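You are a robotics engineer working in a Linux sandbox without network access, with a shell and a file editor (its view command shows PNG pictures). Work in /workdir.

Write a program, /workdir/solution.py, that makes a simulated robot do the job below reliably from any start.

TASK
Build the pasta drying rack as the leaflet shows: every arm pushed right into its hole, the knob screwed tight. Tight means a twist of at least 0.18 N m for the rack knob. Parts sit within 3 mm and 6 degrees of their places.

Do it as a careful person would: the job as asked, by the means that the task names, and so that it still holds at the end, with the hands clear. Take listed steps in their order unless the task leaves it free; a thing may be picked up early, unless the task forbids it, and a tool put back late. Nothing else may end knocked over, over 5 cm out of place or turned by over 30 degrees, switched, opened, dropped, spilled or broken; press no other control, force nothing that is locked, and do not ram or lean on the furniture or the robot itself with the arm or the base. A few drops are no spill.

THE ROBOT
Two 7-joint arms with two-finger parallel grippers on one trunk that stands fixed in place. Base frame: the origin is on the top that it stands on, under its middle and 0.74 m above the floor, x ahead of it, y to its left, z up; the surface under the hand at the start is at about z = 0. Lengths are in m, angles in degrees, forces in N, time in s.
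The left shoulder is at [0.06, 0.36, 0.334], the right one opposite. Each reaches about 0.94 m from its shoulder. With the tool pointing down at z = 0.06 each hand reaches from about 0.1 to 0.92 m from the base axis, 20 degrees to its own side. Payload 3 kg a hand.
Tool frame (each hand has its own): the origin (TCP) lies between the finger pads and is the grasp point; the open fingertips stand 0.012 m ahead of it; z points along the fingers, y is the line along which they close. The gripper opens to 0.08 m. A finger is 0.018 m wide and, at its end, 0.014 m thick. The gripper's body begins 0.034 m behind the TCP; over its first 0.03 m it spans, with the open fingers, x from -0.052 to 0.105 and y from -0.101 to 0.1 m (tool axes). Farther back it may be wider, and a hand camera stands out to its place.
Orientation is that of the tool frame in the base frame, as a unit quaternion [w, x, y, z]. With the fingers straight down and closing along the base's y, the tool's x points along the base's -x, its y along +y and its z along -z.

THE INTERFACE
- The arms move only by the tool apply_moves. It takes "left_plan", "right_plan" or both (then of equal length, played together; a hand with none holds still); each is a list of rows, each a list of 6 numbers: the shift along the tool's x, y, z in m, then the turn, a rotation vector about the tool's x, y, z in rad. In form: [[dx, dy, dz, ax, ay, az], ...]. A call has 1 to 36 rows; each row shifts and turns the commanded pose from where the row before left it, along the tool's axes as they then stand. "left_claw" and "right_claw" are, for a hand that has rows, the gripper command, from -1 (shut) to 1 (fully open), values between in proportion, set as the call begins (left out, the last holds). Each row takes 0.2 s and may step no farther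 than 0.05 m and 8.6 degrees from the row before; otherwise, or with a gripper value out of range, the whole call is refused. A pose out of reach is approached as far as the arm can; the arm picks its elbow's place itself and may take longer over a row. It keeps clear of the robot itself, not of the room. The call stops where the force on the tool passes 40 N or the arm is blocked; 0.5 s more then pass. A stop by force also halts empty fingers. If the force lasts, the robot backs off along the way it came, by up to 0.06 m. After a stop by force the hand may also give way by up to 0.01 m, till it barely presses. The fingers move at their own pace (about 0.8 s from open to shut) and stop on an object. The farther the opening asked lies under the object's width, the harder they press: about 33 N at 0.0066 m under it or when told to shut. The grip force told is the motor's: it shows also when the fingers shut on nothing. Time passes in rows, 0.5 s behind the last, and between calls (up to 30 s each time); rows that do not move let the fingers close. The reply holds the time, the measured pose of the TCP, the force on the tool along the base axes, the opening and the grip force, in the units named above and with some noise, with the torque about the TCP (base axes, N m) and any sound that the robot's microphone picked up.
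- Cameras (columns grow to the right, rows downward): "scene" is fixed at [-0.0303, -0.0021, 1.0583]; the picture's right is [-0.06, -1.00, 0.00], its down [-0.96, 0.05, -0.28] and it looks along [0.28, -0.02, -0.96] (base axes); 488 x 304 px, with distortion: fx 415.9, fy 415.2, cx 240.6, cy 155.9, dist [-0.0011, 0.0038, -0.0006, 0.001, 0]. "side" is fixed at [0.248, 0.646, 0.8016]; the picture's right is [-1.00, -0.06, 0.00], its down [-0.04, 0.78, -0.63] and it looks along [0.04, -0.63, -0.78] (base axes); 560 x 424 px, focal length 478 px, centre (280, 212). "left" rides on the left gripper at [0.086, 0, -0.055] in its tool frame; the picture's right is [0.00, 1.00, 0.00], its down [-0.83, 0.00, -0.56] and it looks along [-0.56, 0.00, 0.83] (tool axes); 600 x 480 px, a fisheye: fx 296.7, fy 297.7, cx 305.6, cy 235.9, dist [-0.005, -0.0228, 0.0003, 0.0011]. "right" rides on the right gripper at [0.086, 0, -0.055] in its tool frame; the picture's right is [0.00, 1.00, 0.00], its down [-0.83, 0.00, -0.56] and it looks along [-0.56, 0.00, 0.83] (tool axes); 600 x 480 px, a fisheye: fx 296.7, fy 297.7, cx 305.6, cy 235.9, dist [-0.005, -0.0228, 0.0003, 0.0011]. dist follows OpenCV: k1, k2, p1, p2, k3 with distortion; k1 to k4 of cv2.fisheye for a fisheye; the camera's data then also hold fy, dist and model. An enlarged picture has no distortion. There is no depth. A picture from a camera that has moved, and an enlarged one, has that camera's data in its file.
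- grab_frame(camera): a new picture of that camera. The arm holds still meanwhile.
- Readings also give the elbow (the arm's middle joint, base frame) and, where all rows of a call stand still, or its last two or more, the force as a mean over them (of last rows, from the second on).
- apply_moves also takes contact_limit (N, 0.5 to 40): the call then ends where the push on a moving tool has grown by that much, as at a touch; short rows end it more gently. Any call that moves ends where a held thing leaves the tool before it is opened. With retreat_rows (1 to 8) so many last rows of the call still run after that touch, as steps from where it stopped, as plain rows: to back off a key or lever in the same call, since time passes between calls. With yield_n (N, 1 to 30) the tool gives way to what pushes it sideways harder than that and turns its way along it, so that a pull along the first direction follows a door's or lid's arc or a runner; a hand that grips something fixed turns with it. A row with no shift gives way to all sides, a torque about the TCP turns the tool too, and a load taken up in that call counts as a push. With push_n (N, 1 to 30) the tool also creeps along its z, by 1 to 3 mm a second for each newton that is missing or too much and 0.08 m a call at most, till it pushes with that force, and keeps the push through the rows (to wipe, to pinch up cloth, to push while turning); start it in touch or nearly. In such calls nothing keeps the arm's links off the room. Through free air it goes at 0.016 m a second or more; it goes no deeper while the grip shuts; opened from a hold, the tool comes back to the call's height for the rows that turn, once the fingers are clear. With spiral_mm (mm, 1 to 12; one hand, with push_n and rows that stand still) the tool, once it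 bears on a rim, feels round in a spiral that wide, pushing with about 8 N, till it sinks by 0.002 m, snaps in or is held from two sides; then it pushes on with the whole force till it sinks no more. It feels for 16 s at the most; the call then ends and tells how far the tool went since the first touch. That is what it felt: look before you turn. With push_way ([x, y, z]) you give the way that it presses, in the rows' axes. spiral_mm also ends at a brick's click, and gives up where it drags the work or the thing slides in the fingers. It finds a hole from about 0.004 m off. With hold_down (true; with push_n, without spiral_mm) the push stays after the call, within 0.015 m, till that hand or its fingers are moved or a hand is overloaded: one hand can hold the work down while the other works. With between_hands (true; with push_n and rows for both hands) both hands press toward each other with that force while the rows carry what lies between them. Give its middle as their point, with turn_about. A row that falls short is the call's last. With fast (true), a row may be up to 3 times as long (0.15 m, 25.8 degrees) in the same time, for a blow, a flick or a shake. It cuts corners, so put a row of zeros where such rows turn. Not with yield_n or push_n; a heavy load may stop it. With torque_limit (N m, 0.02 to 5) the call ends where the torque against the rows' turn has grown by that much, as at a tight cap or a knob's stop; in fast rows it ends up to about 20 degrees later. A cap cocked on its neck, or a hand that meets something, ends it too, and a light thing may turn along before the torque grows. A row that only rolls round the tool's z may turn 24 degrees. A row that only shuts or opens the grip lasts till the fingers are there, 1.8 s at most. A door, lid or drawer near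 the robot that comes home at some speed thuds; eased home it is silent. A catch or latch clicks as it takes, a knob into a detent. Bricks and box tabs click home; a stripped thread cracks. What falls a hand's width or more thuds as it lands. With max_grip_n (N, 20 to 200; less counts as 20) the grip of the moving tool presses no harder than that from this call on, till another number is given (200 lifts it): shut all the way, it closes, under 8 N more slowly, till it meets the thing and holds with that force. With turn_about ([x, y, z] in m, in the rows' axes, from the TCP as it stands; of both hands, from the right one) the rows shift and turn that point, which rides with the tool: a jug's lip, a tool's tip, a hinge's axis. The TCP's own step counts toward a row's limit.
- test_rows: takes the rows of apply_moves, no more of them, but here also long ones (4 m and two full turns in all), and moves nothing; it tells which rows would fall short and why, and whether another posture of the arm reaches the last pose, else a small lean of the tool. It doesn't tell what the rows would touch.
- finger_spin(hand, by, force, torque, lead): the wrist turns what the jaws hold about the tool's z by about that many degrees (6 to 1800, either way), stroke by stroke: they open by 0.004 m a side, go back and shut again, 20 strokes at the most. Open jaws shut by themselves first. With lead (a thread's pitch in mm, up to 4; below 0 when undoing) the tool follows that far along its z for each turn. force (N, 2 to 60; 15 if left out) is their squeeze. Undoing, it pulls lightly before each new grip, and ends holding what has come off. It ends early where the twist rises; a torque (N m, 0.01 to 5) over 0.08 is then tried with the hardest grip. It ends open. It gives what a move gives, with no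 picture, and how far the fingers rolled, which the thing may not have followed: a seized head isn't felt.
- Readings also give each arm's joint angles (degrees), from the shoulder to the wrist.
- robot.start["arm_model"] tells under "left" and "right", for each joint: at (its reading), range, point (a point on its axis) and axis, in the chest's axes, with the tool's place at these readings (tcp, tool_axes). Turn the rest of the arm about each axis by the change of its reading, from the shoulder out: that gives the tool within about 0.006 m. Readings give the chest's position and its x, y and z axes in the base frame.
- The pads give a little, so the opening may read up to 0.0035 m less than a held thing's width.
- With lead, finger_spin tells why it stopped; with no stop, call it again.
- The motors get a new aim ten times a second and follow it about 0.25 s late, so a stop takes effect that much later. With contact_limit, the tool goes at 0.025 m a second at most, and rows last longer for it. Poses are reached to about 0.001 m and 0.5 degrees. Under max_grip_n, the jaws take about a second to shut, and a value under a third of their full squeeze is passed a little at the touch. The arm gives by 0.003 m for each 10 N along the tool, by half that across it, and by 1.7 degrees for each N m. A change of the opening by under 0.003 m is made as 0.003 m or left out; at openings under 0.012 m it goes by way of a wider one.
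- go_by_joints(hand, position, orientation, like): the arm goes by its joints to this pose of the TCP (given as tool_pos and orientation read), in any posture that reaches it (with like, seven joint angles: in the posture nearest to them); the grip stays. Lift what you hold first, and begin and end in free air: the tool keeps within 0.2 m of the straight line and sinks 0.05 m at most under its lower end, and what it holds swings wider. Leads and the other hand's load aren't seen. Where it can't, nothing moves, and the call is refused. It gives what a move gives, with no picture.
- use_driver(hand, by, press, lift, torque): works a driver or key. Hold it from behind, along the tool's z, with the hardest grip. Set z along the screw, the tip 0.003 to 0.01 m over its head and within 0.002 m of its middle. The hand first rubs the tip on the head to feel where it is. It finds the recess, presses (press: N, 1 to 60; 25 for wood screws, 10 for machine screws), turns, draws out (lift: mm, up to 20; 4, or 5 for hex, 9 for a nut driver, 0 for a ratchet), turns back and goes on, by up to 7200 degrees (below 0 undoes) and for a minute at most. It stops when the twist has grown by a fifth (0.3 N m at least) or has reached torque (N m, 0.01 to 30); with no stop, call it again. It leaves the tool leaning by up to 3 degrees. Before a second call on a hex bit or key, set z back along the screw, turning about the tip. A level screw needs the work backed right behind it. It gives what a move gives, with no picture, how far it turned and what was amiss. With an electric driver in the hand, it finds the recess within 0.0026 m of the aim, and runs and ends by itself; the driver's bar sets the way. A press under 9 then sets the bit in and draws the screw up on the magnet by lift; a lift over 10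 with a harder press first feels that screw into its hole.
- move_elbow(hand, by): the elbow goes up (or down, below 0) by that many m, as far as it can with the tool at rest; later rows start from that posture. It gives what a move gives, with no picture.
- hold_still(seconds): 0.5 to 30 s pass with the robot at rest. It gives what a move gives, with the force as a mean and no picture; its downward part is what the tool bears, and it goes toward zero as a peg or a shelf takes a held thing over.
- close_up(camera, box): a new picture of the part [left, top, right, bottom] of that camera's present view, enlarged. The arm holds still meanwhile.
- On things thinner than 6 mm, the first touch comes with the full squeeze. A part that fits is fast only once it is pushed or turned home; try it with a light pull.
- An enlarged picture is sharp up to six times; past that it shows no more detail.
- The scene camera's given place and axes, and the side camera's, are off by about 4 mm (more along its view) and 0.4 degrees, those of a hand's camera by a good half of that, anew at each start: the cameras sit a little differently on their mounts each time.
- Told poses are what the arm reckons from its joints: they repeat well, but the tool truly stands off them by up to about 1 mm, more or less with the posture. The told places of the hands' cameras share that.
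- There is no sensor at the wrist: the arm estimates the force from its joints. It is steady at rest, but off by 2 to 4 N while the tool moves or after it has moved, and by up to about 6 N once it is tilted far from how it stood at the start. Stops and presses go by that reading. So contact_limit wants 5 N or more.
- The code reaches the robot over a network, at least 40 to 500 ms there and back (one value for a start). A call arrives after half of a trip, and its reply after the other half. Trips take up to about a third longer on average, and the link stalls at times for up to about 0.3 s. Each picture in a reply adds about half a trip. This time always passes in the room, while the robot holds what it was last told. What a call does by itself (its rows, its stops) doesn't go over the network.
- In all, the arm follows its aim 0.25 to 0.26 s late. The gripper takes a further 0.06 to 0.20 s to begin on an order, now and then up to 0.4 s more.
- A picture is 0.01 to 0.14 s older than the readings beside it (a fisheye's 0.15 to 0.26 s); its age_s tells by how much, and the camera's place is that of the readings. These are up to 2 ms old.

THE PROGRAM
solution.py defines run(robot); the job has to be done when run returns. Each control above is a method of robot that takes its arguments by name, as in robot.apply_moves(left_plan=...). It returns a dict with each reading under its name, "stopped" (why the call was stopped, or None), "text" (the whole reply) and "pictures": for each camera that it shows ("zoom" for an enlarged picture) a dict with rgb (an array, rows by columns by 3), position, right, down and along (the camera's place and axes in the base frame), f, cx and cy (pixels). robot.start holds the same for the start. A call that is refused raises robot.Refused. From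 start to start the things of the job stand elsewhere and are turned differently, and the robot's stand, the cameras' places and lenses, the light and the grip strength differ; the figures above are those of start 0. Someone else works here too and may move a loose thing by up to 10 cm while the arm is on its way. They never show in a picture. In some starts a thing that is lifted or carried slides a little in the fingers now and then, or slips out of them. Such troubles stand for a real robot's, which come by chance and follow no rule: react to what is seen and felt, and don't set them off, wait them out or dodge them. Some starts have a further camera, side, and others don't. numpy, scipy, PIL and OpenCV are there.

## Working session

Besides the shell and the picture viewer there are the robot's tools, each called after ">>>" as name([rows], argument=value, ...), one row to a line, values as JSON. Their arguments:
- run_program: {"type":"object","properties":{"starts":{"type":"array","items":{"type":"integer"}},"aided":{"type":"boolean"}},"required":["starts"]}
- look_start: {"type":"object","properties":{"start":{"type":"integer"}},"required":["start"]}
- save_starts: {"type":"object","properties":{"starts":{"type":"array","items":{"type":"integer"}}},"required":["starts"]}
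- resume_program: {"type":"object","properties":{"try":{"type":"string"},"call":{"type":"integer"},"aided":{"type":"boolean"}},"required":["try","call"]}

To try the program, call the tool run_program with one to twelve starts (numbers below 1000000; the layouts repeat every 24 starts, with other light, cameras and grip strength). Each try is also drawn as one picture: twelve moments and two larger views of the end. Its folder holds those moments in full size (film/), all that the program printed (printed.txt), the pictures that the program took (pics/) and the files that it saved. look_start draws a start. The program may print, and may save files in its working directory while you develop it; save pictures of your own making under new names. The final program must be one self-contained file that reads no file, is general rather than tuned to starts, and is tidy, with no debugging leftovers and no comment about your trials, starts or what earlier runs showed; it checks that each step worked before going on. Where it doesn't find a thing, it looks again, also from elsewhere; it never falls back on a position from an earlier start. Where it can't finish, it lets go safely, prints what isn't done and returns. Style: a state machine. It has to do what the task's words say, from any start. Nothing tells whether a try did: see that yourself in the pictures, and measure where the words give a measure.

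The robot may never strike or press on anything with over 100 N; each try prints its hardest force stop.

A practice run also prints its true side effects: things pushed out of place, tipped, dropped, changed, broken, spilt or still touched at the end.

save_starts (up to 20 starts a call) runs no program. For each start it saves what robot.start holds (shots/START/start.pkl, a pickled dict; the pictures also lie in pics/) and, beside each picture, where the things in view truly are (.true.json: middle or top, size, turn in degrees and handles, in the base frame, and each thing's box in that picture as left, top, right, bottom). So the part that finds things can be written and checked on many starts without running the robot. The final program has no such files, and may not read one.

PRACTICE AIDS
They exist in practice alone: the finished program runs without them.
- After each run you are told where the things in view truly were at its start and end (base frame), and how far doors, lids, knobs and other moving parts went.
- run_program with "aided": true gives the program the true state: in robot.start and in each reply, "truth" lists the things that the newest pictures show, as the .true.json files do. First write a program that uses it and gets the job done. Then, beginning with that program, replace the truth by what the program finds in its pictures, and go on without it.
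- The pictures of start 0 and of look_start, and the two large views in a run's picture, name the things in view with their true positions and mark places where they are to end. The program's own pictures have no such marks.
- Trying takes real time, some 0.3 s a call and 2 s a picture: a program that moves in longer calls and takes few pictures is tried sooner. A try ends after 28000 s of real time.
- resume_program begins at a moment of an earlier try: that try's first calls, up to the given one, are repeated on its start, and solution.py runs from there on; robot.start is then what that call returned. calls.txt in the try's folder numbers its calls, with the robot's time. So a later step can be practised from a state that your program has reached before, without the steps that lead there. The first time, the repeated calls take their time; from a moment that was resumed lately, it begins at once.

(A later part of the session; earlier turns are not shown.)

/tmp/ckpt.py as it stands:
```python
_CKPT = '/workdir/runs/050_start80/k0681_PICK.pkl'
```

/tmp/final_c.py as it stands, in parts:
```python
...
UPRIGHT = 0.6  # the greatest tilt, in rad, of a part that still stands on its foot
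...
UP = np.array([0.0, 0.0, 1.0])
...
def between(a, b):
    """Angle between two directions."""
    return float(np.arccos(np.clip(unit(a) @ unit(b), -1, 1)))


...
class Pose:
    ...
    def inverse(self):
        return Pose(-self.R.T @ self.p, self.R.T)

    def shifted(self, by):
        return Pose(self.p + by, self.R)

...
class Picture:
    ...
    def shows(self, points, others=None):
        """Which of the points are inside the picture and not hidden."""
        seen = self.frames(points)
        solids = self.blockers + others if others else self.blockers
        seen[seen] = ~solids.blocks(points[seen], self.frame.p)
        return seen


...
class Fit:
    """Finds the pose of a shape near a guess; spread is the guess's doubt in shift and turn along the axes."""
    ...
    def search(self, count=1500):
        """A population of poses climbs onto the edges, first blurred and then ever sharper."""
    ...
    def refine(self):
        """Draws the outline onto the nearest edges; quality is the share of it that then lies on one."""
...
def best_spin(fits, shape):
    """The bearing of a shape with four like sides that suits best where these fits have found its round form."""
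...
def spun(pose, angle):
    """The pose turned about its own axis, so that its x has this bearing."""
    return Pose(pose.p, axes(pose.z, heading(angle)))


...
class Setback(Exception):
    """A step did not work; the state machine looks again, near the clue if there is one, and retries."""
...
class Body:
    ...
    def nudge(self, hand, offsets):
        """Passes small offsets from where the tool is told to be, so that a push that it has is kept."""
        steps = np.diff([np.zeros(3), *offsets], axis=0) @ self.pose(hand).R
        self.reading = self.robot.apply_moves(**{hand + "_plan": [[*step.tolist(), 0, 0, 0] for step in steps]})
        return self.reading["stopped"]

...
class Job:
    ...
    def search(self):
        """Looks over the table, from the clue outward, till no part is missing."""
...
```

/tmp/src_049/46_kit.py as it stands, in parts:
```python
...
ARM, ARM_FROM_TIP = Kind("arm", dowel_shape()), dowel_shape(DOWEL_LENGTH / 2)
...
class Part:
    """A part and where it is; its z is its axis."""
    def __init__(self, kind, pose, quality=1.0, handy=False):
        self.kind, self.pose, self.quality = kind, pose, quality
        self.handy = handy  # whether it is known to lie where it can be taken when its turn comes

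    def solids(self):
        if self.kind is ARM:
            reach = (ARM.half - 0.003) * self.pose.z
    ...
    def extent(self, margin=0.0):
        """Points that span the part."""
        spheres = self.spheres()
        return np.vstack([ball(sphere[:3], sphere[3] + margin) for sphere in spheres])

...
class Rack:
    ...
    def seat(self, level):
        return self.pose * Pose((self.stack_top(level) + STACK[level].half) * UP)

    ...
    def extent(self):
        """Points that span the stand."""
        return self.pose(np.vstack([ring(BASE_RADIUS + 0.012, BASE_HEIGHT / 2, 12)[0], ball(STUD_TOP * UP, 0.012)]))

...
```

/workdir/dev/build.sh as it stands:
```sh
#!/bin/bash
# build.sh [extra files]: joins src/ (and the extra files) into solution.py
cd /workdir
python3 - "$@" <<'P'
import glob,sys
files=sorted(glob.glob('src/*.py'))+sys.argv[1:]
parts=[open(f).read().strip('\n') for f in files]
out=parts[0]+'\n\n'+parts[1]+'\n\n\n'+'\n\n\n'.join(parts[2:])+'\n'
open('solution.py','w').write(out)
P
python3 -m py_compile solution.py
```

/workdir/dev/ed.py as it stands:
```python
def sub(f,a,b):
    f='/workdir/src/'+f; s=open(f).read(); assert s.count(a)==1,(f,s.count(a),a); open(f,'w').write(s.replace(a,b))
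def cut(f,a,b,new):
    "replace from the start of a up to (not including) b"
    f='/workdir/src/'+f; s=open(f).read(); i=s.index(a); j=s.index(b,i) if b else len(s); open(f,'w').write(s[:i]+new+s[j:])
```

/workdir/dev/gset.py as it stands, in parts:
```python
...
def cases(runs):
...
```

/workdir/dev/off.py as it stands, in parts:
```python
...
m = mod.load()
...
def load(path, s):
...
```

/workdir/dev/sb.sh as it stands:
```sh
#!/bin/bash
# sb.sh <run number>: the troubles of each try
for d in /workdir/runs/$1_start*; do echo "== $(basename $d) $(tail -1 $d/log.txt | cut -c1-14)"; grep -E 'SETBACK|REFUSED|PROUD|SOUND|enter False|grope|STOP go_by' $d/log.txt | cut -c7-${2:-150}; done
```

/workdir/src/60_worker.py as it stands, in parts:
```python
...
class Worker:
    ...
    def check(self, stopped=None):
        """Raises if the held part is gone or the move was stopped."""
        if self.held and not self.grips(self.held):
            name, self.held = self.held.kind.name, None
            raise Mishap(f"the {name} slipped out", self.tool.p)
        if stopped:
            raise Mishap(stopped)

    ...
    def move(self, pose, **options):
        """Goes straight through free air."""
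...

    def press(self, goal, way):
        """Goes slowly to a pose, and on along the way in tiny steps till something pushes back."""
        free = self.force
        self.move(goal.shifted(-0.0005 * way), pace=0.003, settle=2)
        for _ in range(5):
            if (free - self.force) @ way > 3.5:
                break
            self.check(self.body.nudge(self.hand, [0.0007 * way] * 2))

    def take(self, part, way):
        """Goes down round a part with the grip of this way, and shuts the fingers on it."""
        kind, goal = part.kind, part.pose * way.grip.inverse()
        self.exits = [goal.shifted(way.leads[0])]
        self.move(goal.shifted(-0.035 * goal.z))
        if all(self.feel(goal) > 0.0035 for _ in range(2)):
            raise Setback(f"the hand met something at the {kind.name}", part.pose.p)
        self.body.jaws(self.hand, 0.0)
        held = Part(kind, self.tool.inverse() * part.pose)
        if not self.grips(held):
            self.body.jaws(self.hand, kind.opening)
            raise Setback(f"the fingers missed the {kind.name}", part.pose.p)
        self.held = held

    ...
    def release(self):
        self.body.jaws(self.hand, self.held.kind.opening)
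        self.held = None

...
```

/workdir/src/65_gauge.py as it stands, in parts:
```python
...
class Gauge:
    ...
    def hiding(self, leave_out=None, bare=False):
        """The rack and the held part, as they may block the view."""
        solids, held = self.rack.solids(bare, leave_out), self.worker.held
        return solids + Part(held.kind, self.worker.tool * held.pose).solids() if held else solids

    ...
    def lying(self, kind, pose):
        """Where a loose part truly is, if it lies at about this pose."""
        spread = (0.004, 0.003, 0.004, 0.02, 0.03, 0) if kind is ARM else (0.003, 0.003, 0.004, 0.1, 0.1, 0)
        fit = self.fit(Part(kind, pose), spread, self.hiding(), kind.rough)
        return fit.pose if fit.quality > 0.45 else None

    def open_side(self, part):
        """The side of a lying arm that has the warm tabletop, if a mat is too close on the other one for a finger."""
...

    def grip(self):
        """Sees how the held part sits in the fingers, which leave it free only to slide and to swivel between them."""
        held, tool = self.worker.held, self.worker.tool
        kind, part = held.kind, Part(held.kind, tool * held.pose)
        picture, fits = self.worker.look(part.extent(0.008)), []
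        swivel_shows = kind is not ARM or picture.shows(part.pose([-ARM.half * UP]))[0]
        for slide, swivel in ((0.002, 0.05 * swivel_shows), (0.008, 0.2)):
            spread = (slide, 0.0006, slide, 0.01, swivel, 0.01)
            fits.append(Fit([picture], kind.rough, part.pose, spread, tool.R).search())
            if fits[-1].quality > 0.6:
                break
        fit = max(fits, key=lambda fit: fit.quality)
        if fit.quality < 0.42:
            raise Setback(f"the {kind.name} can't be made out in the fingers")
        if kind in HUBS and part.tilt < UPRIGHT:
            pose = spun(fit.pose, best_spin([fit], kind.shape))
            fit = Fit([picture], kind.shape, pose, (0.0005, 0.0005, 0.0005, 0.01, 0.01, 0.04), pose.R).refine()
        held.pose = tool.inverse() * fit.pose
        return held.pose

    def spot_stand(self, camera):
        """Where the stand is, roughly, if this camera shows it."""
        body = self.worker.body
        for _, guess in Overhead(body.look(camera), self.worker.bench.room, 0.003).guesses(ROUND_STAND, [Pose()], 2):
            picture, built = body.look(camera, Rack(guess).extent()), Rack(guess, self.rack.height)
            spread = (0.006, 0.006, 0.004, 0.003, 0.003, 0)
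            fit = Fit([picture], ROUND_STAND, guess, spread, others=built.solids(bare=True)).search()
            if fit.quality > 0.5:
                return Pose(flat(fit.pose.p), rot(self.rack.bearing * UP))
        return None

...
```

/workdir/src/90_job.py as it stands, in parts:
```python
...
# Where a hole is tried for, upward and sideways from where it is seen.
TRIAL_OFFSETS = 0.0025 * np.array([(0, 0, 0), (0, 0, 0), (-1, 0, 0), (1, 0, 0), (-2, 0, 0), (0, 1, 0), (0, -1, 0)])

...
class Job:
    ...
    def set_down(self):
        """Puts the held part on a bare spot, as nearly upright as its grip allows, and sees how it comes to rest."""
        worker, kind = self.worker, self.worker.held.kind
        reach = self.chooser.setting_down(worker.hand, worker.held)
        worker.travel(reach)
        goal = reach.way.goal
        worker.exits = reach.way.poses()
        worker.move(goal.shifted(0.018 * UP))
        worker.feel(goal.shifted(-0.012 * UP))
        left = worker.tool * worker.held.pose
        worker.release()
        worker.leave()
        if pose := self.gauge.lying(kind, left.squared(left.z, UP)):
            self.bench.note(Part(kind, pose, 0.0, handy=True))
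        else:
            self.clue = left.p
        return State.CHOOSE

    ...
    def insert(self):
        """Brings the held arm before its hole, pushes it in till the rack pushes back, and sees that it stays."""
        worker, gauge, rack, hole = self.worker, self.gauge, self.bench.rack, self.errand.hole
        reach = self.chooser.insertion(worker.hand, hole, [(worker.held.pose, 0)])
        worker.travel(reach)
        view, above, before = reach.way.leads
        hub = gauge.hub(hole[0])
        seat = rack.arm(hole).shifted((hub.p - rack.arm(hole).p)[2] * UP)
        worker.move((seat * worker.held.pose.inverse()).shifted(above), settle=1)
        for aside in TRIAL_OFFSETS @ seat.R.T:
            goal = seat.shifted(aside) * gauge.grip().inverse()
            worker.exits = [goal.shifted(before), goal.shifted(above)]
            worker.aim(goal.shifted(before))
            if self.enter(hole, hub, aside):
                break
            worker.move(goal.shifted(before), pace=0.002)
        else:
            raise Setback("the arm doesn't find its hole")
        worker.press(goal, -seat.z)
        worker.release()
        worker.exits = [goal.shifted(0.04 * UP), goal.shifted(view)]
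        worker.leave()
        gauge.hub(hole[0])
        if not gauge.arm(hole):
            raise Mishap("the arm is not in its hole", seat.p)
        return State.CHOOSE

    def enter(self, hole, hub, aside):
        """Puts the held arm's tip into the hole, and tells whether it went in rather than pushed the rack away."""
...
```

```bash
cd /workdir && grep -n "\.ends" src/*.py && cat > dev/pr.py <<'P'
import glob, re, sys, numpy as np, ast, os
rows=[]
for r in sys.argv[1:]:
    for d in sorted(glob.glob(f'/workdir/runs/{r}*')):
        if not os.path.exists(d+'/log.txt'): continue
        L=open(d+'/log.txt').read().split('\n'); free=None
        for i,l in enumerate(L):
            if ' enter True' in l: free=np.array(ast.literal_eval(l.split('F ')[-1]))
            if ' pressed ' in l and free is not None:
                f=np.array(ast.literal_eval(re.search(r'\[.*\]',l)[0])); depth=float(l.split()[-1])
                res=next((x for x in L[i+1:] if '  arm (' in x or 'SETBACK' in x),'')
                rows.append((np.linalg.norm((f-free)[:2]),depth,os.path.basename(d),l.split()[2],res.split(None,3)[-1]))
                free=None
a=np.array([r[:2] for r in rows]); print(len(a), np.percentile(a[:,0],[0,1,5,25,50,95,100]).round(1), np.percentile(a[:,1],[0,1,5,50,95,99,100]))
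for r in rows:
    if r[0]<3.6 or 'PROUD' in r[4] or 'True' not in r[4]: print(round(r[0],1),*r[1:])
P
./py dev/pr.py 056 057 058 059 060; grep -n "def insertion" -A28 src/70_choose.py; grep -n "def insertions" -A25 src/52_plan.py;  grep -n "def arm_grasps" -A25 src/52_plan.py
```

```text
src/44_fit.py:29:        self.quality = self.ends = self.seen = 0.0
src/44_fit.py:75:                self.quality = self.ends = self.seen = 0.0
src/44_fit.py:88:            self.ends = min(np.mean(hits[end]) if end.any() else 0.0
src/48_find.py:169:            if fit.quality > 0.58 and fit.seen > seen and (kind is not ARM or fit.ends > 0.25):
434 [0.4 3.3 3.7 4.2 4.7 6.3 7.6] [-1.8   -1.6   -1.2   -0.2    0.8    1.167  3.2  ]
2.7 1.1 058_start81 c588 arm (4, 0) True 
2.5 0.9 058_start81 c623 arm (4, 1) True 
2.3 0.7 058_start88 c478 arm (2, 0) True 
3.6 -0.5 058_start90 c355 arm (2, 2) True 
3.6 -0.3 058_start90 c443 arm (2, 1) True 
3.6 -0.5 058_start92 c544 arm (4, 0) True 
3.7 -0.9 059_start98 c515 arm (4, 3) True PROUD
3.2 1.5 060_start105 c536 arm (4, 2) True 
3.6 -0.8 060_start106 c533 arm (4, 2) True 
0.4 3.2 060_start112 c403 arm (2, 1) False 
3.6 -0.4 060_start112 c633 arm (4, 1) True 
4.1 -0.2 060_start122 c548 arm (4, 3) True PROUD
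3.6 -0.3 060_start126 c547 arm (4, 3) True 
3.6 -0.3 060_start134 c367 arm (2, 0) True 
38:    def insertion(self, hand, hole, grips=ARM_GRIPS, rack=None):
39-        rack = rack or self.bench.rack
40-        return self.worker.plan(hand, insertions(rack, hole, grips), self.bench.solids(rack, hole[0]))
41-
42-    def threading(self, hand, grip, rack=None):
43-        rack = rack or self.bench.rack
44-        return self.worker.plan(hand, threadings(rack, grip), self.bench.solids(rack, bare=True))
45-
46-    def hardest_hole(self, pose, holes, floor=-np.inf):
47-        """How easy the hardest hole would be to fill with the stand at this pose; below the floor, any will do."""
48-        score, shoulders = np.inf, [self.worker.body.arms[hand].shoulder for hand in HANDS]
49-        outward = {hole: Rack(pose).arm(hole).p for hole in holes}
50-        for hole in sorted(outward, key=lambda hole: np.linalg.norm(outward[hole] - shoulders, axis=1).min()):
51-            rack = Rack(pose, hole[0] + 1, set(Rack(pose).holes(hole[0] + 1)) - {hole})
52-            score = min(score, easiest(lambda hand: self.insertion(hand, hole, rack=rack)))
53-            if score < floor:
54-                break
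55-        return score
56-
57-    def trapped(self, parts, pose):
58-        """Those of the parts that no hand could take with the rack at this pose."""
59-        rack = Rack(pose, self.bench.rack.height, self.bench.rack.filled)
60-        return [part for part in parts if np.linalg.norm(part.pose.p - pose.p) < 0.35 and not self.shifting(part, rack)]
61-
62-    def better_site(self):
63-        """A pose near by for the stand, if there is too little room round it, or it keeps the hands from a part."""
64-        bench, here, holes = self.bench, self.bench.rack.pose, set(self.bench.rack.holes()) - self.bench.rack.filled
65-        trapped = self.trapped(bench.parts, here)
66-        score, site = min(self.hardest_hole(here, holes), 1) - 1.5 * len(trapped), None
184:def insertions(rack, hole, grips):
185-    """Ways to bring an arm in front of its hole; they begin above and aside, where the hub is in view."""
186-    seat, ways = rack.arm(hole), []
187-    for grip, cost in grips:
188-        goal = seat * grip.inverse()
189-        before = (HOLE_DEPTH + 0.004) * seat.z
190-        for side in (-1, 1):
191-            leads = [sight(goal, rack.seat(hole[0]).p, (-0.108, side * 0.06, 0.134)), before + 0.04 * UP, before]
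192-            ways.append(Way(goal, leads, load_spheres(ARM, grip), cost, grip))
193-    return ways
194-
195-
196-def pushings(arm):
197-    """Ways to push an arm to this pose, with the side of the shut fingers on its end."""
198-    ways = []
199-    for lean in np.radians([0, 20, 40]):
200-        for side in (0, np.pi):
201-            goal = pointing_down(arm(ARM.half * UP), bearing(-arm.z) + side, lean * np.cos(side))
202-            goal = goal * Pose((0.009 * np.cos(side), 0, -0.005 - 0.007 * lean))
203-            before = (HOLE_DEPTH + 0.002) * arm.z
204-            ways.append(Way(goal, [before - 0.06 * goal.z, before], finger_spheres(0), lean / 2))
205-    return ways
206-
207-
208-def threadings(rack, grip):
209-    """Ways to lower the next part of the stack onto the post, as far as the hand can go with it."""
122:def arm_grasps(part, grips):
123-    """Ways to take a lying arm, from either end, with each (grip, cost); off the ground, with the fingertips."""
124-    shallower = 0.0035 * (part.pose.p[2] < 0.019) * UP
125-    return [grasp(Part(ARM, Pose(part.pose.p, axes(end * part.pose.z, UP))), grip.shifted(shallower), cost)
126-            for end in (-1, 1) for grip, cost in grips]
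127-
128-
129-def arm_grips(shifts, leans):
130-    """Grips with their costs; the camera can't see the tip of an arm that leans below 0, so that costs more."""
131-    return [(side_grip(shift, np.radians(lean)), 8 * abs(shift) + max(0.012 * lean, -0.02 * lean))
132-            for shift in shifts for lean in leans]
133-
134-
135-ARM_GRIPS = arm_grips((0, -0.018, 0.018), (0, -20, 20))
136-AWKWARD_ARM_GRIPS = arm_grips((0, -0.03, 0.03, -0.055, 0.055), (0, 20, -20, -35, -50))
137-
138-
139-def rollings(part, side):
140-    """Ways to go down round a lying arm, roll it to this side between the open fingers, and go up again."""
141-    aside, up = 0.036 * side, 0.075 * UP
142-    return [Way(way.goal.shifted(aside + up), [-aside, -aside - up, -up], way.fine, way.cost)
143-            for way in arm_grasps(part, arm_grips((0, -0.018, 0.018), (0,)))]
144-
145-
146-def carryings(rack, site):
147-    """Ways to take the stand by the bare top of its post; they lead to the site and back, so that is in reach too."""
```

```bash
cd /workdir && ./py - <<'P'
from ed import *
cut('65_gauge.py', '    def grip(self):', '    def spot_stand(self, camera):', '''    def fit_held(self):
        """Fits the held part: as it was last seen, or else allowing for ever more slide and swivel in the fingers."""
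        held, tool, look = self.worker.held, self.worker.tool, self.worker.look
        kind, part, fits = held.kind, Part(held.kind, tool * held.pose), []

        def attempt(guess, slide, swivel):
            return Fit([picture], kind.rough, guess, (slide, 0.0006, slide, 0.01, swivel, 0.01), tool.R)

        picture = look(part.extent(0.008))
        tip_shows = kind is ARM and picture.shows(part.pose([-ARM.half * UP]))[0]
        if tip_shows and held.sighted:
            fit = attempt(picture.frame * held.sighted, 0.002, 0.05).refine()
            if fit.quality > 0.6 and fit.ends > 0.5:
                return fit
        for slide, swivel in ((0.002, 0.05 * (tip_shows or kind is not ARM)), (0.008, 0.2)):
            fits.append(attempt(part.pose, slide, swivel).search())
            if fits[-1].quality > 0.6 and (fits[-1].ends > 0.2 or not tip_shows):
                return fits[-1]
        if tip_shows:
            picture = look(part.extent(0.03))
            fits.append(attempt(part.pose, 0.015, 0.1).search())
        return max(fits, key=lambda fit: fit.quality + 0.2 * (tip_shows and fit.ends > 0.2))

    def grip(self):
        """Sees how the held part sits in the fingers."""
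        held, tool, fit = self.worker.held, self.worker.tool, self.fit_held()
        if fit.quality < 0.42:
            raise Setback(f"the {held.kind.name} can't be made out in the fingers")
        if held.kind in HUBS and between(tool.R @ held.pose.z, UP) < UPRIGHT:
            pose, doubt = spun(fit.pose, best_spin([fit], held.kind.shape)), (0.0005, 0.0005, 0.0005, 0.01, 0.01, 0.04)
            fit = Fit(fit.pictures, held.kind.shape, pose, doubt, pose.R).refine()
        held.pose, held.sighted = tool.inverse() * fit.pose, fit.pictures[0].frame.inverse() * fit.pose
        return held.pose

''')
sub('46_kit.py', '''when its turn comes

    def solids''', '''when its turn comes
        self.sighted = None  # while it is held, its pose as last seen, in the frame of the hand's camera

    def solids''')
cut('60_worker.py', '    def press(self, goal, way):', '    def take(self, part, way):', '''    def press(self, goal, way):
        """Goes slowly to a pose and on along the way in tiny steps, and tells whether something pushes back."""
        free = self.force
        self.move(goal.shifted(-0.0005 * way), pace=0.003, settle=2)
        for _ in range(5):
            if (free - self.force) @ way > 3.5:
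                break
            self.check(self.body.nudge(self.hand, [0.0007 * way] * 2))
        return (free - self.force) @ way > 1.5

''')
sub('90_job.py', '''            if self.enter(hole, hub, aside):
''', '''            if self.enter(hole, hub, aside) and worker.press(goal, -seat.z):
''')
sub('90_job.py', '''        worker.press(goal, -seat.z)
        worker.release()''', '''        worker.release()''')
sub('90_job.py', '''TRIAL_OFFSETS = 0.0025 * np.array([(0, 0, 0), (0, 0, 0), (-1, 0, 0), (1, 0, 0), (-2, 0, 0), (0, 1, 0), (0, -1, 0)])''',
 '''TRIAL_OFFSETS = 0.0025 * np.array([(0, 0), (0, 0), (-1, 0), (0, 0), (1, 0), (0, -1), (-2, 0), (0, 1)])''')
sub('90_job.py', 'TRIAL_OFFSETS @ seat.R.T', 'TRIAL_OFFSETS @ seat.R.T[:2]')
P
cat dev/ed.py 2>/dev/null | head -30; sed -n 60,95p src/65_gauge.py; grep -n "fingers missed" -B8 runs/060_start128/log.txt | cut -c1-220
```

```text
def sub(f,a,b):
    f='/workdir/src/'+f; s=open(f).read(); assert s.count(a)==1,(f,s.count(a),a); open(f,'w').write(s.replace(a,b))
def cut(f,a,b,new):
    "replace from the start of a up to (not including) b"
    f='/workdir/src/'+f; s=open(f).read(); i=s.index(a); j=s.index(b,i) if b else len(s); open(f,'w').write(s[:i]+new+s[j:])
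            if fits[-1].quality > 0.6 and (fits[-1].ends > 0.2 or not tip_shows):
                return fits[-1]
        if tip_shows:
            picture = look(part.extent(0.03))
            fits.append(attempt(part.pose, 0.015, 0.1).search())
        return max(fits, key=lambda fit: fit.quality + 0.2 * (tip_shows and fit.ends > 0.2))

    def grip(self):
        """Sees how the held part sits in the fingers."""
        held, tool, fit = self.worker.held, self.worker.tool, self.fit_held()
        if fit.quality < 0.42:
            raise Setback(f"the {held.kind.name} can't be made out in the fingers")
        if held.kind in HUBS and between(tool.R @ held.pose.z, UP) < UPRIGHT:
            pose, doubt = spun(fit.pose, best_spin([fit], held.kind.shape)), (0.0005, 0.0005, 0.0005, 0.01, 0.01, 0.04)
            fit = Fit(fit.pictures, held.kind.shape, pose, doubt, pose.R).refine()
        held.pose, held.sighted = tool.inverse() * fit.pose, fit.pictures[0].frame.inverse() * fit.pose
        return held.pose

    def spot_stand(self, camera):
        """Where the stand is, roughly, if this camera shows it."""
        body = self.worker.body
        for _, guess in Overhead(body.look(camera), self.worker.bench.room, 0.003).guesses(ROUND_STAND, [Pose()], 2):
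            picture, built = body.look(camera, Rack(guess).extent()), Rack(guess, self.rack.height)
            spread = (0.006, 0.006, 0.004, 0.003, 0.003, 0)
            fit = Fit([picture], ROUND_STAND, guess, spread, others=built.solids(bare=True)).search()
            if fit.quality > 0.5:
                return Pose(flat(fit.pose.p), rot(self.rack.bearing * UP))
        return None

    def fit_stand(self, shape, spread):
        """Fits the stand to a picture of the whole of it and one of its stud."""
        rack, look = self.rack, self.worker.look
        pictures = [look(rack.extent()), look(ball(rack.pose((POST_TOP - 0.008) * UP), 0.028))]
        fit = Fit(pictures, shape, rack.pose, spread, others=self.hiding(bare=True)).search()
        if fit.quality < 0.5:
            raise StandLost("the stand is not where it was")
371- 1286 1113.1 c632   fit lying q0.75 s1.00 p[513.4, 372.8, 6.7] d[-4.6, -0.7, -1.3] [-0.4, -0.3, -0.0] yaw-139.4 
372- 1286 1113.1 c632 SET_DOWN -> CHOOSE 
373- 1286 1113.1 c632 CHOOSE -> PICK arm [513.4, 372.8, 6.7] left INSERT (4, 1) score 0.91 q[52.0, 20.0, -48.0, 144.0, 35.0, 26.0, 33.0]
374- 1292 1121.2 c636   at left 0.59 [513.1, 372.4, 89.7] dq 2.0
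375- 1293 1121.2 c637   fit lying q0.89 s1.00 p[512.9, 373.3, 4.7] d[-2.0, 0.7, -0.1] [0.3, -1.2, -0.0] yaw-119.9 
376- 1295 1121.2 c638   open side None
377- 1298 1126.7 c640   feel left 0.4 F [-3.2, 1.9, 3.7] off [0.5, -0.8, -0.4]
378- 1299 1126.7 c641 STOP apply_moves stopped in row 1 (left hand): the force on the tool passed its limit at 40 N (the readings are from after the 
379: 1300 1129.2 c642 SETBACK pick the fingers missed the arm
```

```bash
cd /workdir && grep -n "def side_grip" -A10 src/52_plan.py; sed -n '/^639 /,/^643 /p' runs/060_start128/moves.txt | cut -c1-420; cat runs/0{58,59,60}*/log.txt | grep -B1 "open side" | grep "fit lying" | sed -E 's/.* p\[[^,]*, [^,]*, ([^]]*)\].*/\1/' | sort -n | tr '\n' ' '
```

```text
85:def side_grip(shift, lean):
86-    """Where an arm sits in the tool, its z toward the camera, when it is taken that far along it from its middle."""
87-    return Pose(-shift * np.array([1, 0, 0]) + 0.004 * UP, axes(heading(0), -UP)).turned((0, lean, 0), 0.004 * UP)
88-
89-
90-def grasp(part, grip, cost=0.0):
91-    """The way to take a part with this grip."""
92-    goal = part.pose * grip.inverse()
93-    return Way(goal, [-0.075 * goal.z], finger_spheres(part.kind.opening), cost, grip)
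94-
95-
639 1123.5 apply l 2 [512.6, 372.6, 46.7] [0.012, -0.501, 0.865, 0.003] F [-0.9, 1.3, 2.4] M [-0.25, -0.05, -0.14] w 0.028 q [41.8, 26.2, -35.5, 142.7, 44.1, 19.9, 27.2] 
640 1126.7 apply l 12 [513.2, 372.3, 12.6] [0.01, -0.5, 0.866, 0.007] F [-3.2, 1.9, 3.7] M [-0.31, -0.27, -0.09] w 0.0278 q [36.3, 31.7, -28.7, 139.8, 49.8, 17.4, 22.9] 
641 1127.8 apply l 1 [514.0, 372.8, 12.3] [0.009, -0.5, 0.866, 0.006] F [-0.7, -0.8, -0.2] M [-0.02, -0.03, -0.31] w 0.0152 q [36.1, 31.7, -28.7, 139.6, 49.8, 17.6, 22.8] stopped in row 1 (left hand): the force on the tool passed its limit at 40 N (the readings are from after the stop); the commanded pose is now the measured one
642 1129.2 apply l 1 [514.0, 372.8, 12.3] [0.009, -0.5, 0.866, 0.006] F [-0.1, 0.2, -0.2] M [-0.18, 0.01, -0.24] w 0.0282 q [36.1, 31.7, -28.6, 139.6, 49.8, 17.5, 22.7] 
643 1130.9 apply l 5 [512.4, 372.8, 86.8] [0.009, -0.5, 0.866, 0.006] F [0.1, 1.1, 0.3] M [-0.12, 0.02, -0.18] w 0.0282 q [49.5, 19.7, -45.3, 145.0, 32.7, 23.8, 35.6] 
3.6 4.7 6.1 6.3 6.4 6.8 7.4 
```

```bash
cd /workdir && ./py - <<'P'
from ed import *
sub('65_gauge.py', '''        fit = self.fit(Part(kind, pose), spread, self.hiding(), kind.rough)
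        return fit.pose if fit.quality > 0.45 else None
''', '''        fit = self.fit(Part(kind, pose), spread, self.hiding(), kind.rough)
        under_table = max(0, ARM.radius - fit.pose.p[2])
        return fit.pose.shifted(under_table * UP) if fit.quality > 0.45 else None
''')
P
dev/build.sh && cat > dev/gset3.py <<'P'
from gset import *
import sys
out = []
for name, c0, c, flags, j, put in cases(sys.argv[2:]):
    p0 = put(c0); held = j.worker.held; first = j.worker.tool * held.pose; held.sighted = p0.frame.inverse() * first
    p = put(c); tool = j.worker.tool; n = [0]; looks = [0]
    def look(points=None): looks[0] += 1; return p
    j.worker.look = look
    search = m.Fit.search
    def counted(self, *a): n[0] += 1; return search(self, *a)
    m.Fit.search = counted
    fit = j.gauge.fit_held(); m.Fit.search = search
    d = 1000 * (fit.pose(-m.ARM.half * m.UP) - (p.frame * held.sighted)(-m.ARM.half * m.UP)) @ tool.R
    out.append(dict(name=name, c=c, flags=flags, n=n[0], looks=looks[0], q=fit.quality, ends=float(fit.ends), d=d, shows=bool(p.shows((tool * held.pose)([-m.ARM.half * m.UP]))[0])))
pickle.dump(out, open(sys.argv[1], 'wb'))
P
(time ./py dev/gset3.py /tmp/g3a.pkl 058 060_start10 060_start11) 2>&1 | tail -3 & (time ./py dev/gset3.py /tmp/g3b.pkl 059 060_start12 060_start13) 2>&1 | tail -3; wait
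./py - <<'P'
import pickle, numpy as np, collections
r = pickle.load(open('/tmp/g3a.pkl','rb')) + pickle.load(open('/tmp/g3b.pkl','rb'))
print(len(r), collections.Counter((x['shows'], x['n'], x['looks']) for x in r))
for x in r:
    if np.abs(x['d']).max() > 1.5 or x['flags'] != 'T' or x['n'] > 1: print(x['name'], x['c'], x['flags'], x['shows'], x['n'], f"{x['q']:.2f} {x['ends']:.2f}", x['d'].round(1))
P
```

```text
real	0m15.990s
user	0m14.622s
sys	0m0.458s
real	0m16.004s
user	0m13.862s
sys	0m0.508s
433 Counter({(True, 0, 1): 406, (True, 1, 1): 16, (False, 1, 1): 9, (True, 3, 2): 2})
058_start81 202 FFFT True 0 0.77 0.81 [0.2 0.2 0.9]
058_start84 481 FT True 0 0.81 0.64 [-0.2 -0.2 -0. ]
058_start88 572 FT False 1 0.76 0.00 [-0.1  0.   0.7]
058_start89 501 FT True 0 0.71 0.67 [-0.4 -0.  -0.4]
058_start92 392 FFFFFT True 0 0.80 0.64 [-0.2 -0.   1.1]
058_start93 482 FFT False 1 0.78 0.00 [ 0.1 -0.3 -0.9]
060_start106 165 T True 0 0.78 0.57 [-0.   0.5  1.6]
060_start106 557 T True 0 0.78 0.64 [-0.   0.3  1.6]
060_start109 379 FFFFFFT True 0 0.77 0.80 [-0.1  0.1 -0.4]
060_start112 392 T! True 3 0.89 0.00 [23.1 -0.1 -0.5]
059_start111 429 FFFFFF! True 0 0.78 0.71 [-0.1 -0.1 -0.1]
059_start98 370 T True 3 0.58 0.35 [-0.1  0.2 -0. ]
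060_start122 576 T True 1 0.87 0.82 [-1.5 -0.  -1.5]
060_start124 228 T True 0 0.91 0.89 [ 0.2 -0.3 -1.6]
060_start134 130 T True 1 0.78 0.61 [-2.3  0.1 -1.1]
```

```bash
cd /workdir && cat dev/resume.sh; cat /tmp/pat.py; ls runs/060_start112/k03*; echo "Part.sighted = None" > /tmp/old.py; dev/resume.sh runs/060_start112 k0386 /tmp/old.py; tail -5 solution.py
```

```text
#!/bin/bash
# resume.sh <run dir> <checkpoint prefix> [extra files]
cd /workdir; f=$(ls /workdir/runs/$1/$2*.pkl | tail -1); shift; shift
echo "_CKPT = '$f'" > /tmp/ckpt.py; dev/build.sh dev/hook.py /tmp/ckpt.py "$@"; echo $f
_wrap(Gauge, 'open_side', lambda g, a, out: _say('  open side', out))
_wrap(Chooser, 'trapped', lambda g, a, out: _say('  trapped', a[1].p[:2].round(3), [p.kind.name for p in out]))
runs/060_start112/k0302_THREAD.pkl
runs/060_start112/k0321_CHOOSE.pkl
runs/060_start112/k0321_PICK.pkl
runs/060_start112/k0331_INSERT.pkl
runs/060_start112/k0350_CHOOSE.pkl
runs/060_start112/k0350_PICK.pkl
runs/060_start112/k0359_INSERT.pkl
runs/060_start112/k0378_CHOOSE.pkl
runs/060_start112/k0378_PICK.pkl
runs/060_start112/k0386_INSERT.pkl


_CKPT = ''


Part.sighted = Nonels: cannot access '/workdir/runs/runs/060_start112/k0386*.pkl': No such file or directory
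```

```bash
cd /workdir && dev/resume.sh 060_start112 k0386 /tmp/old.py; tail -5 solution.py
```

```text
/workdir/runs/060_start112/k0386_INSERT.pkl

_CKPT = '/workdir/runs/060_start112/k0386_INSERT.pkl'


Part.sighted = None
```

>>> resume_program(try="060_start112", call=386)

```text
start 112: the program ran to its end; ended at 1177 s after 304 calls; force stops 0; side effects: none; picture: runs/061_start112/film.png
truly, at the start (base frame, m): pasta rack stand middle [0.293, -0.105, 0.141], turned 180.0 degrees; green rack hub middle [0.183, 0.04, 0.017], turned 14.0 degrees; rack arm middle [0.39, 0.24, 0.024], turned 0.0 degrees; rack arm middle [0.373, -0.318, 0.024], turned 4.0 degrees; rack arm middle [0.39, 0.2, 0.024], turned 0.0 degrees; rack arm middle [0.375, -0.358, 0.024], turned 4.0 degrees; rack spacer middle [0.243, -0.416, 0.019], turned 67.0 degrees; white rack hub middle [0.248, 0.23, 0.021], turned -60.0 degrees; rack arm middle [0.39, 0.16, 0.024], turned 0.0 degrees; rack arm middle [0.378, -0.398, 0.024], turned 4.0 degrees; rack arm middle [0.39, 0.12, 0.024], turned 0.0 degrees; rack arm middle [0.381, -0.438, 0.024], turned 4.0 degrees; rack spacer middle [0.444, -0.265, 0.015], turned -144.0 degrees; red rack hub middle [0.077, 0.165, 0.013], turned 75.0 degrees; rack arm middle [0.39, 0.08, 0.024], turned 0.0 degrees; rack arm middle [0.384, -0.478, 0.024], turned 4.0 degrees
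truly, at the end (base frame, m): pasta rack stand middle [0.319, -0.096, 0.141], turned -180.0 degrees; green rack hub middle [0.319, -0.097, 0.163], turned -90.0 degrees; rack arm middle [0.245, -0.141, 0.208], turned 30.0 degrees; rack arm middle [0.32, -0.184, 0.16], turned 90.0 degrees; rack arm middle [0.275, -0.022, 0.208], turned 120.0 degrees; rack arm middle [0.394, -0.053, 0.208], turned 30.0 degrees; rack spacer middle [0.319, -0.096, 0.235], turned 165.0 degrees; white rack hub middle [0.319, -0.097, 0.211], turned -59.0 degrees; rack arm middle [0.364, -0.171, 0.208], turned 121.0 degrees; rack arm middle [0.394, -0.141, 0.256], turned 149.0 degrees; rack arm middle [0.318, -0.01, 0.16], turned 90.0 degrees; rack arm middle [0.276, -0.172, 0.256], turned 60.0 degrees; rack spacer middle [0.319, -0.097, 0.187], turned -127.0 degrees; red rack hub middle [0.319, -0.097, 0.259], turned 60.0 degrees; rack arm middle [0.231, -0.098, 0.16], turned -179.0 degrees; rack arm middle [0.243, -0.054, 0.256], turned -29.0 degrees
The rack is built.
```

```bash
cd /workdir; head -24 runs/061_start112/log.txt | cut -c1-170; dev/sb.sh 061 150
```

```text
  635  600.0 c390   at right 0.55 [317.4, 27.1, 344.1] dq 1.0
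  636  600.0 c391   fit hub q0.71 s0.86 p[319.7, -95.4, 211.7] d[-0.2, 0.1, 1.0] [0.7, 1.7, -0.6] yaw-0.8 
  640  602.0 c393   fit fit_held q0.54 s0.89 p[265.7, 0.5, 247.2] d[0.7, 0.7, 4.5] [0.0, 2.8, 0.6] yaw-65.3 
  640  602.0 c393   fit fit_held q0.68 s0.89 p[261.1, 9.1, 248.6] d[10.5, 0.9, 3.1] [0.0, 1.0, 0.4] yaw-73.4 
  641  602.0 c394   fit fit_held q0.80 s0.92 p[252.7, 24.4, 250.8] d[27.9, 1.3, 1.0] [-0.0, -2.2, 0.1] yaw127.9 
  644  603.8 c396   fit peep q0.74 s0.33 p[319.6, -95.3, 211.8] d[-0.1, 0.1, 0.1] [0.0, 0.0, 0.1] yaw-0.8 
  650  608.1 c397   enter False F [-2.2, 4.5, 0.6]
  655  609.7 c399   fit fit_held q0.73 s0.91 p[266.8, -3.1, 211.6] d[0.1, -0.0, -0.1] [-0.0, -0.1, 0.0] yaw-37.0 
  655  609.7 c399   fit fit_held q0.77 s0.94 p[266.8, -3.0, 212.8] d[0.5, -0.0, -1.0] [0.0, -1.3, -0.1] yaw117.7 
  659  612.0 c402   fit peep q0.44 s0.27 p[317.5, -94.6, 211.6] d[-2.2, 0.7, -0.2] [-0.0, -0.0, -1.8] yaw-2.6 
  667  616.3 c404   fit peep q0.62 s0.29 p[316.8, -93.7, 211.7] d[-3.0, 1.6, -0.1] [0.0, -0.1, -2.8] yaw-3.6 
  667  616.3 c404   enter True F [0.6, -0.3, -0.5]
  672  618.4 c405   pressed [-1.7, 4.9, 1.8] -2.7
  679  622.6 c409   fit hub q0.70 s0.88 p[319.5, -95.2, 211.4] d[-0.2, 0.1, 0.7] [-0.1, 0.2, -1.5] yaw-1.8 
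  681  622.6 c410   fit arm q0.81 s0.83 p[312.6, -82.9, 210.6] d[-0.0, 0.1, 2.2] [-0.1, -0.0, 0.0] yaw119.7 
  681  622.6 c410   arm (2, 1) True PROUD
  681  622.6 c410 INSERT -> CHOOSE 
  681  622.6 c410 CHOOSE -> PUSH 
  683  625.9 c412   at right 0.91 [276.9, -21.0, 360.2] dq 1.0
  684  625.9 c413   fit hub q0.71 s0.85 p[319.1, -96.2, 211.3] d[-0.4, -0.9, 0.6] [-0.1, 0.2, -0.8] yaw-1.0 
  686  625.9 c414   fit arm q0.88 s0.83 p[312.5, -83.4, 210.4] d[-0.1, 0.6, 2.4] [0.2, -0.8, 0.0] yaw119.8 
  686  625.9 c414   arm (2, 1) True PROUD
  691  632.6 c417   at right 0.91 [225.2, 68.3, 267.3] dq 2.0
  702  638.9 c422   pressed [-1.2, 2.5, 0.2] 0.2
== 061_start112  1744 1176.8 c
 608.1 c397   enter False F [-2.2, 4.5, 0.6]
 622.6 c410   arm (2, 1) True PROUD
 625.9 c414   arm (2, 1) True PROUD
 725.5 c481   grope True [321.4, -96.1, 287.4] [-0.1, -1.2, 0.0]
```

```bash
cd /workdir && dev/build.sh && ./py dev/lint.py | head -20; cp solution.py /tmp/final_d.py; wc solution.py; awk 'length > 120' solution.py | head; grep -n "print(\|open(\|imwrite\|pickle" solution.py; sed -n 1,14p solution.py
```

```text
unused local w in finger_spheres 149
unused local upper in _cover_links 171
unused local a2 in _cover_links 171
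unused local a4 in _cover_links 171
unused local side in square 535
unused local height in square 535
unused local face in square 535
unused local start in __init__ 546
unused local b in spacer_shape 623
unused local reach in search 683
unused local blur in rate 734
unused local doubt in square_bearing 754
unused local margin in extent 827
unused local height in leaning 1032
unused local tilt in leaning 1032
unused local chest in __init__ 1110
unused local part in round_grasps 1299
unused local shortfalls in round_grasps 1299
unused local grips in arm_grasps 1325
unused local shallower in arm_grasps 1325
  2491  14550 122725 solution.py
2486:        print(f"Not done: {'; '.join(faults)} ({self.trouble})." if faults else "The rack is built.")
"""Builds the pasta drying rack."""

from collections import Counter
from contextlib import suppress
from enum import Enum, auto
from functools import cached_property
from itertools import chain, product

import cv2
import numpy as np
from scipy.spatial.transform import Rotation

# Sizes of the kit's parts, in m.
BASE_RADIUS, BASE_HEIGHT, SEAT_HEIGHT = 0.0849, 0.021, 0.15
```

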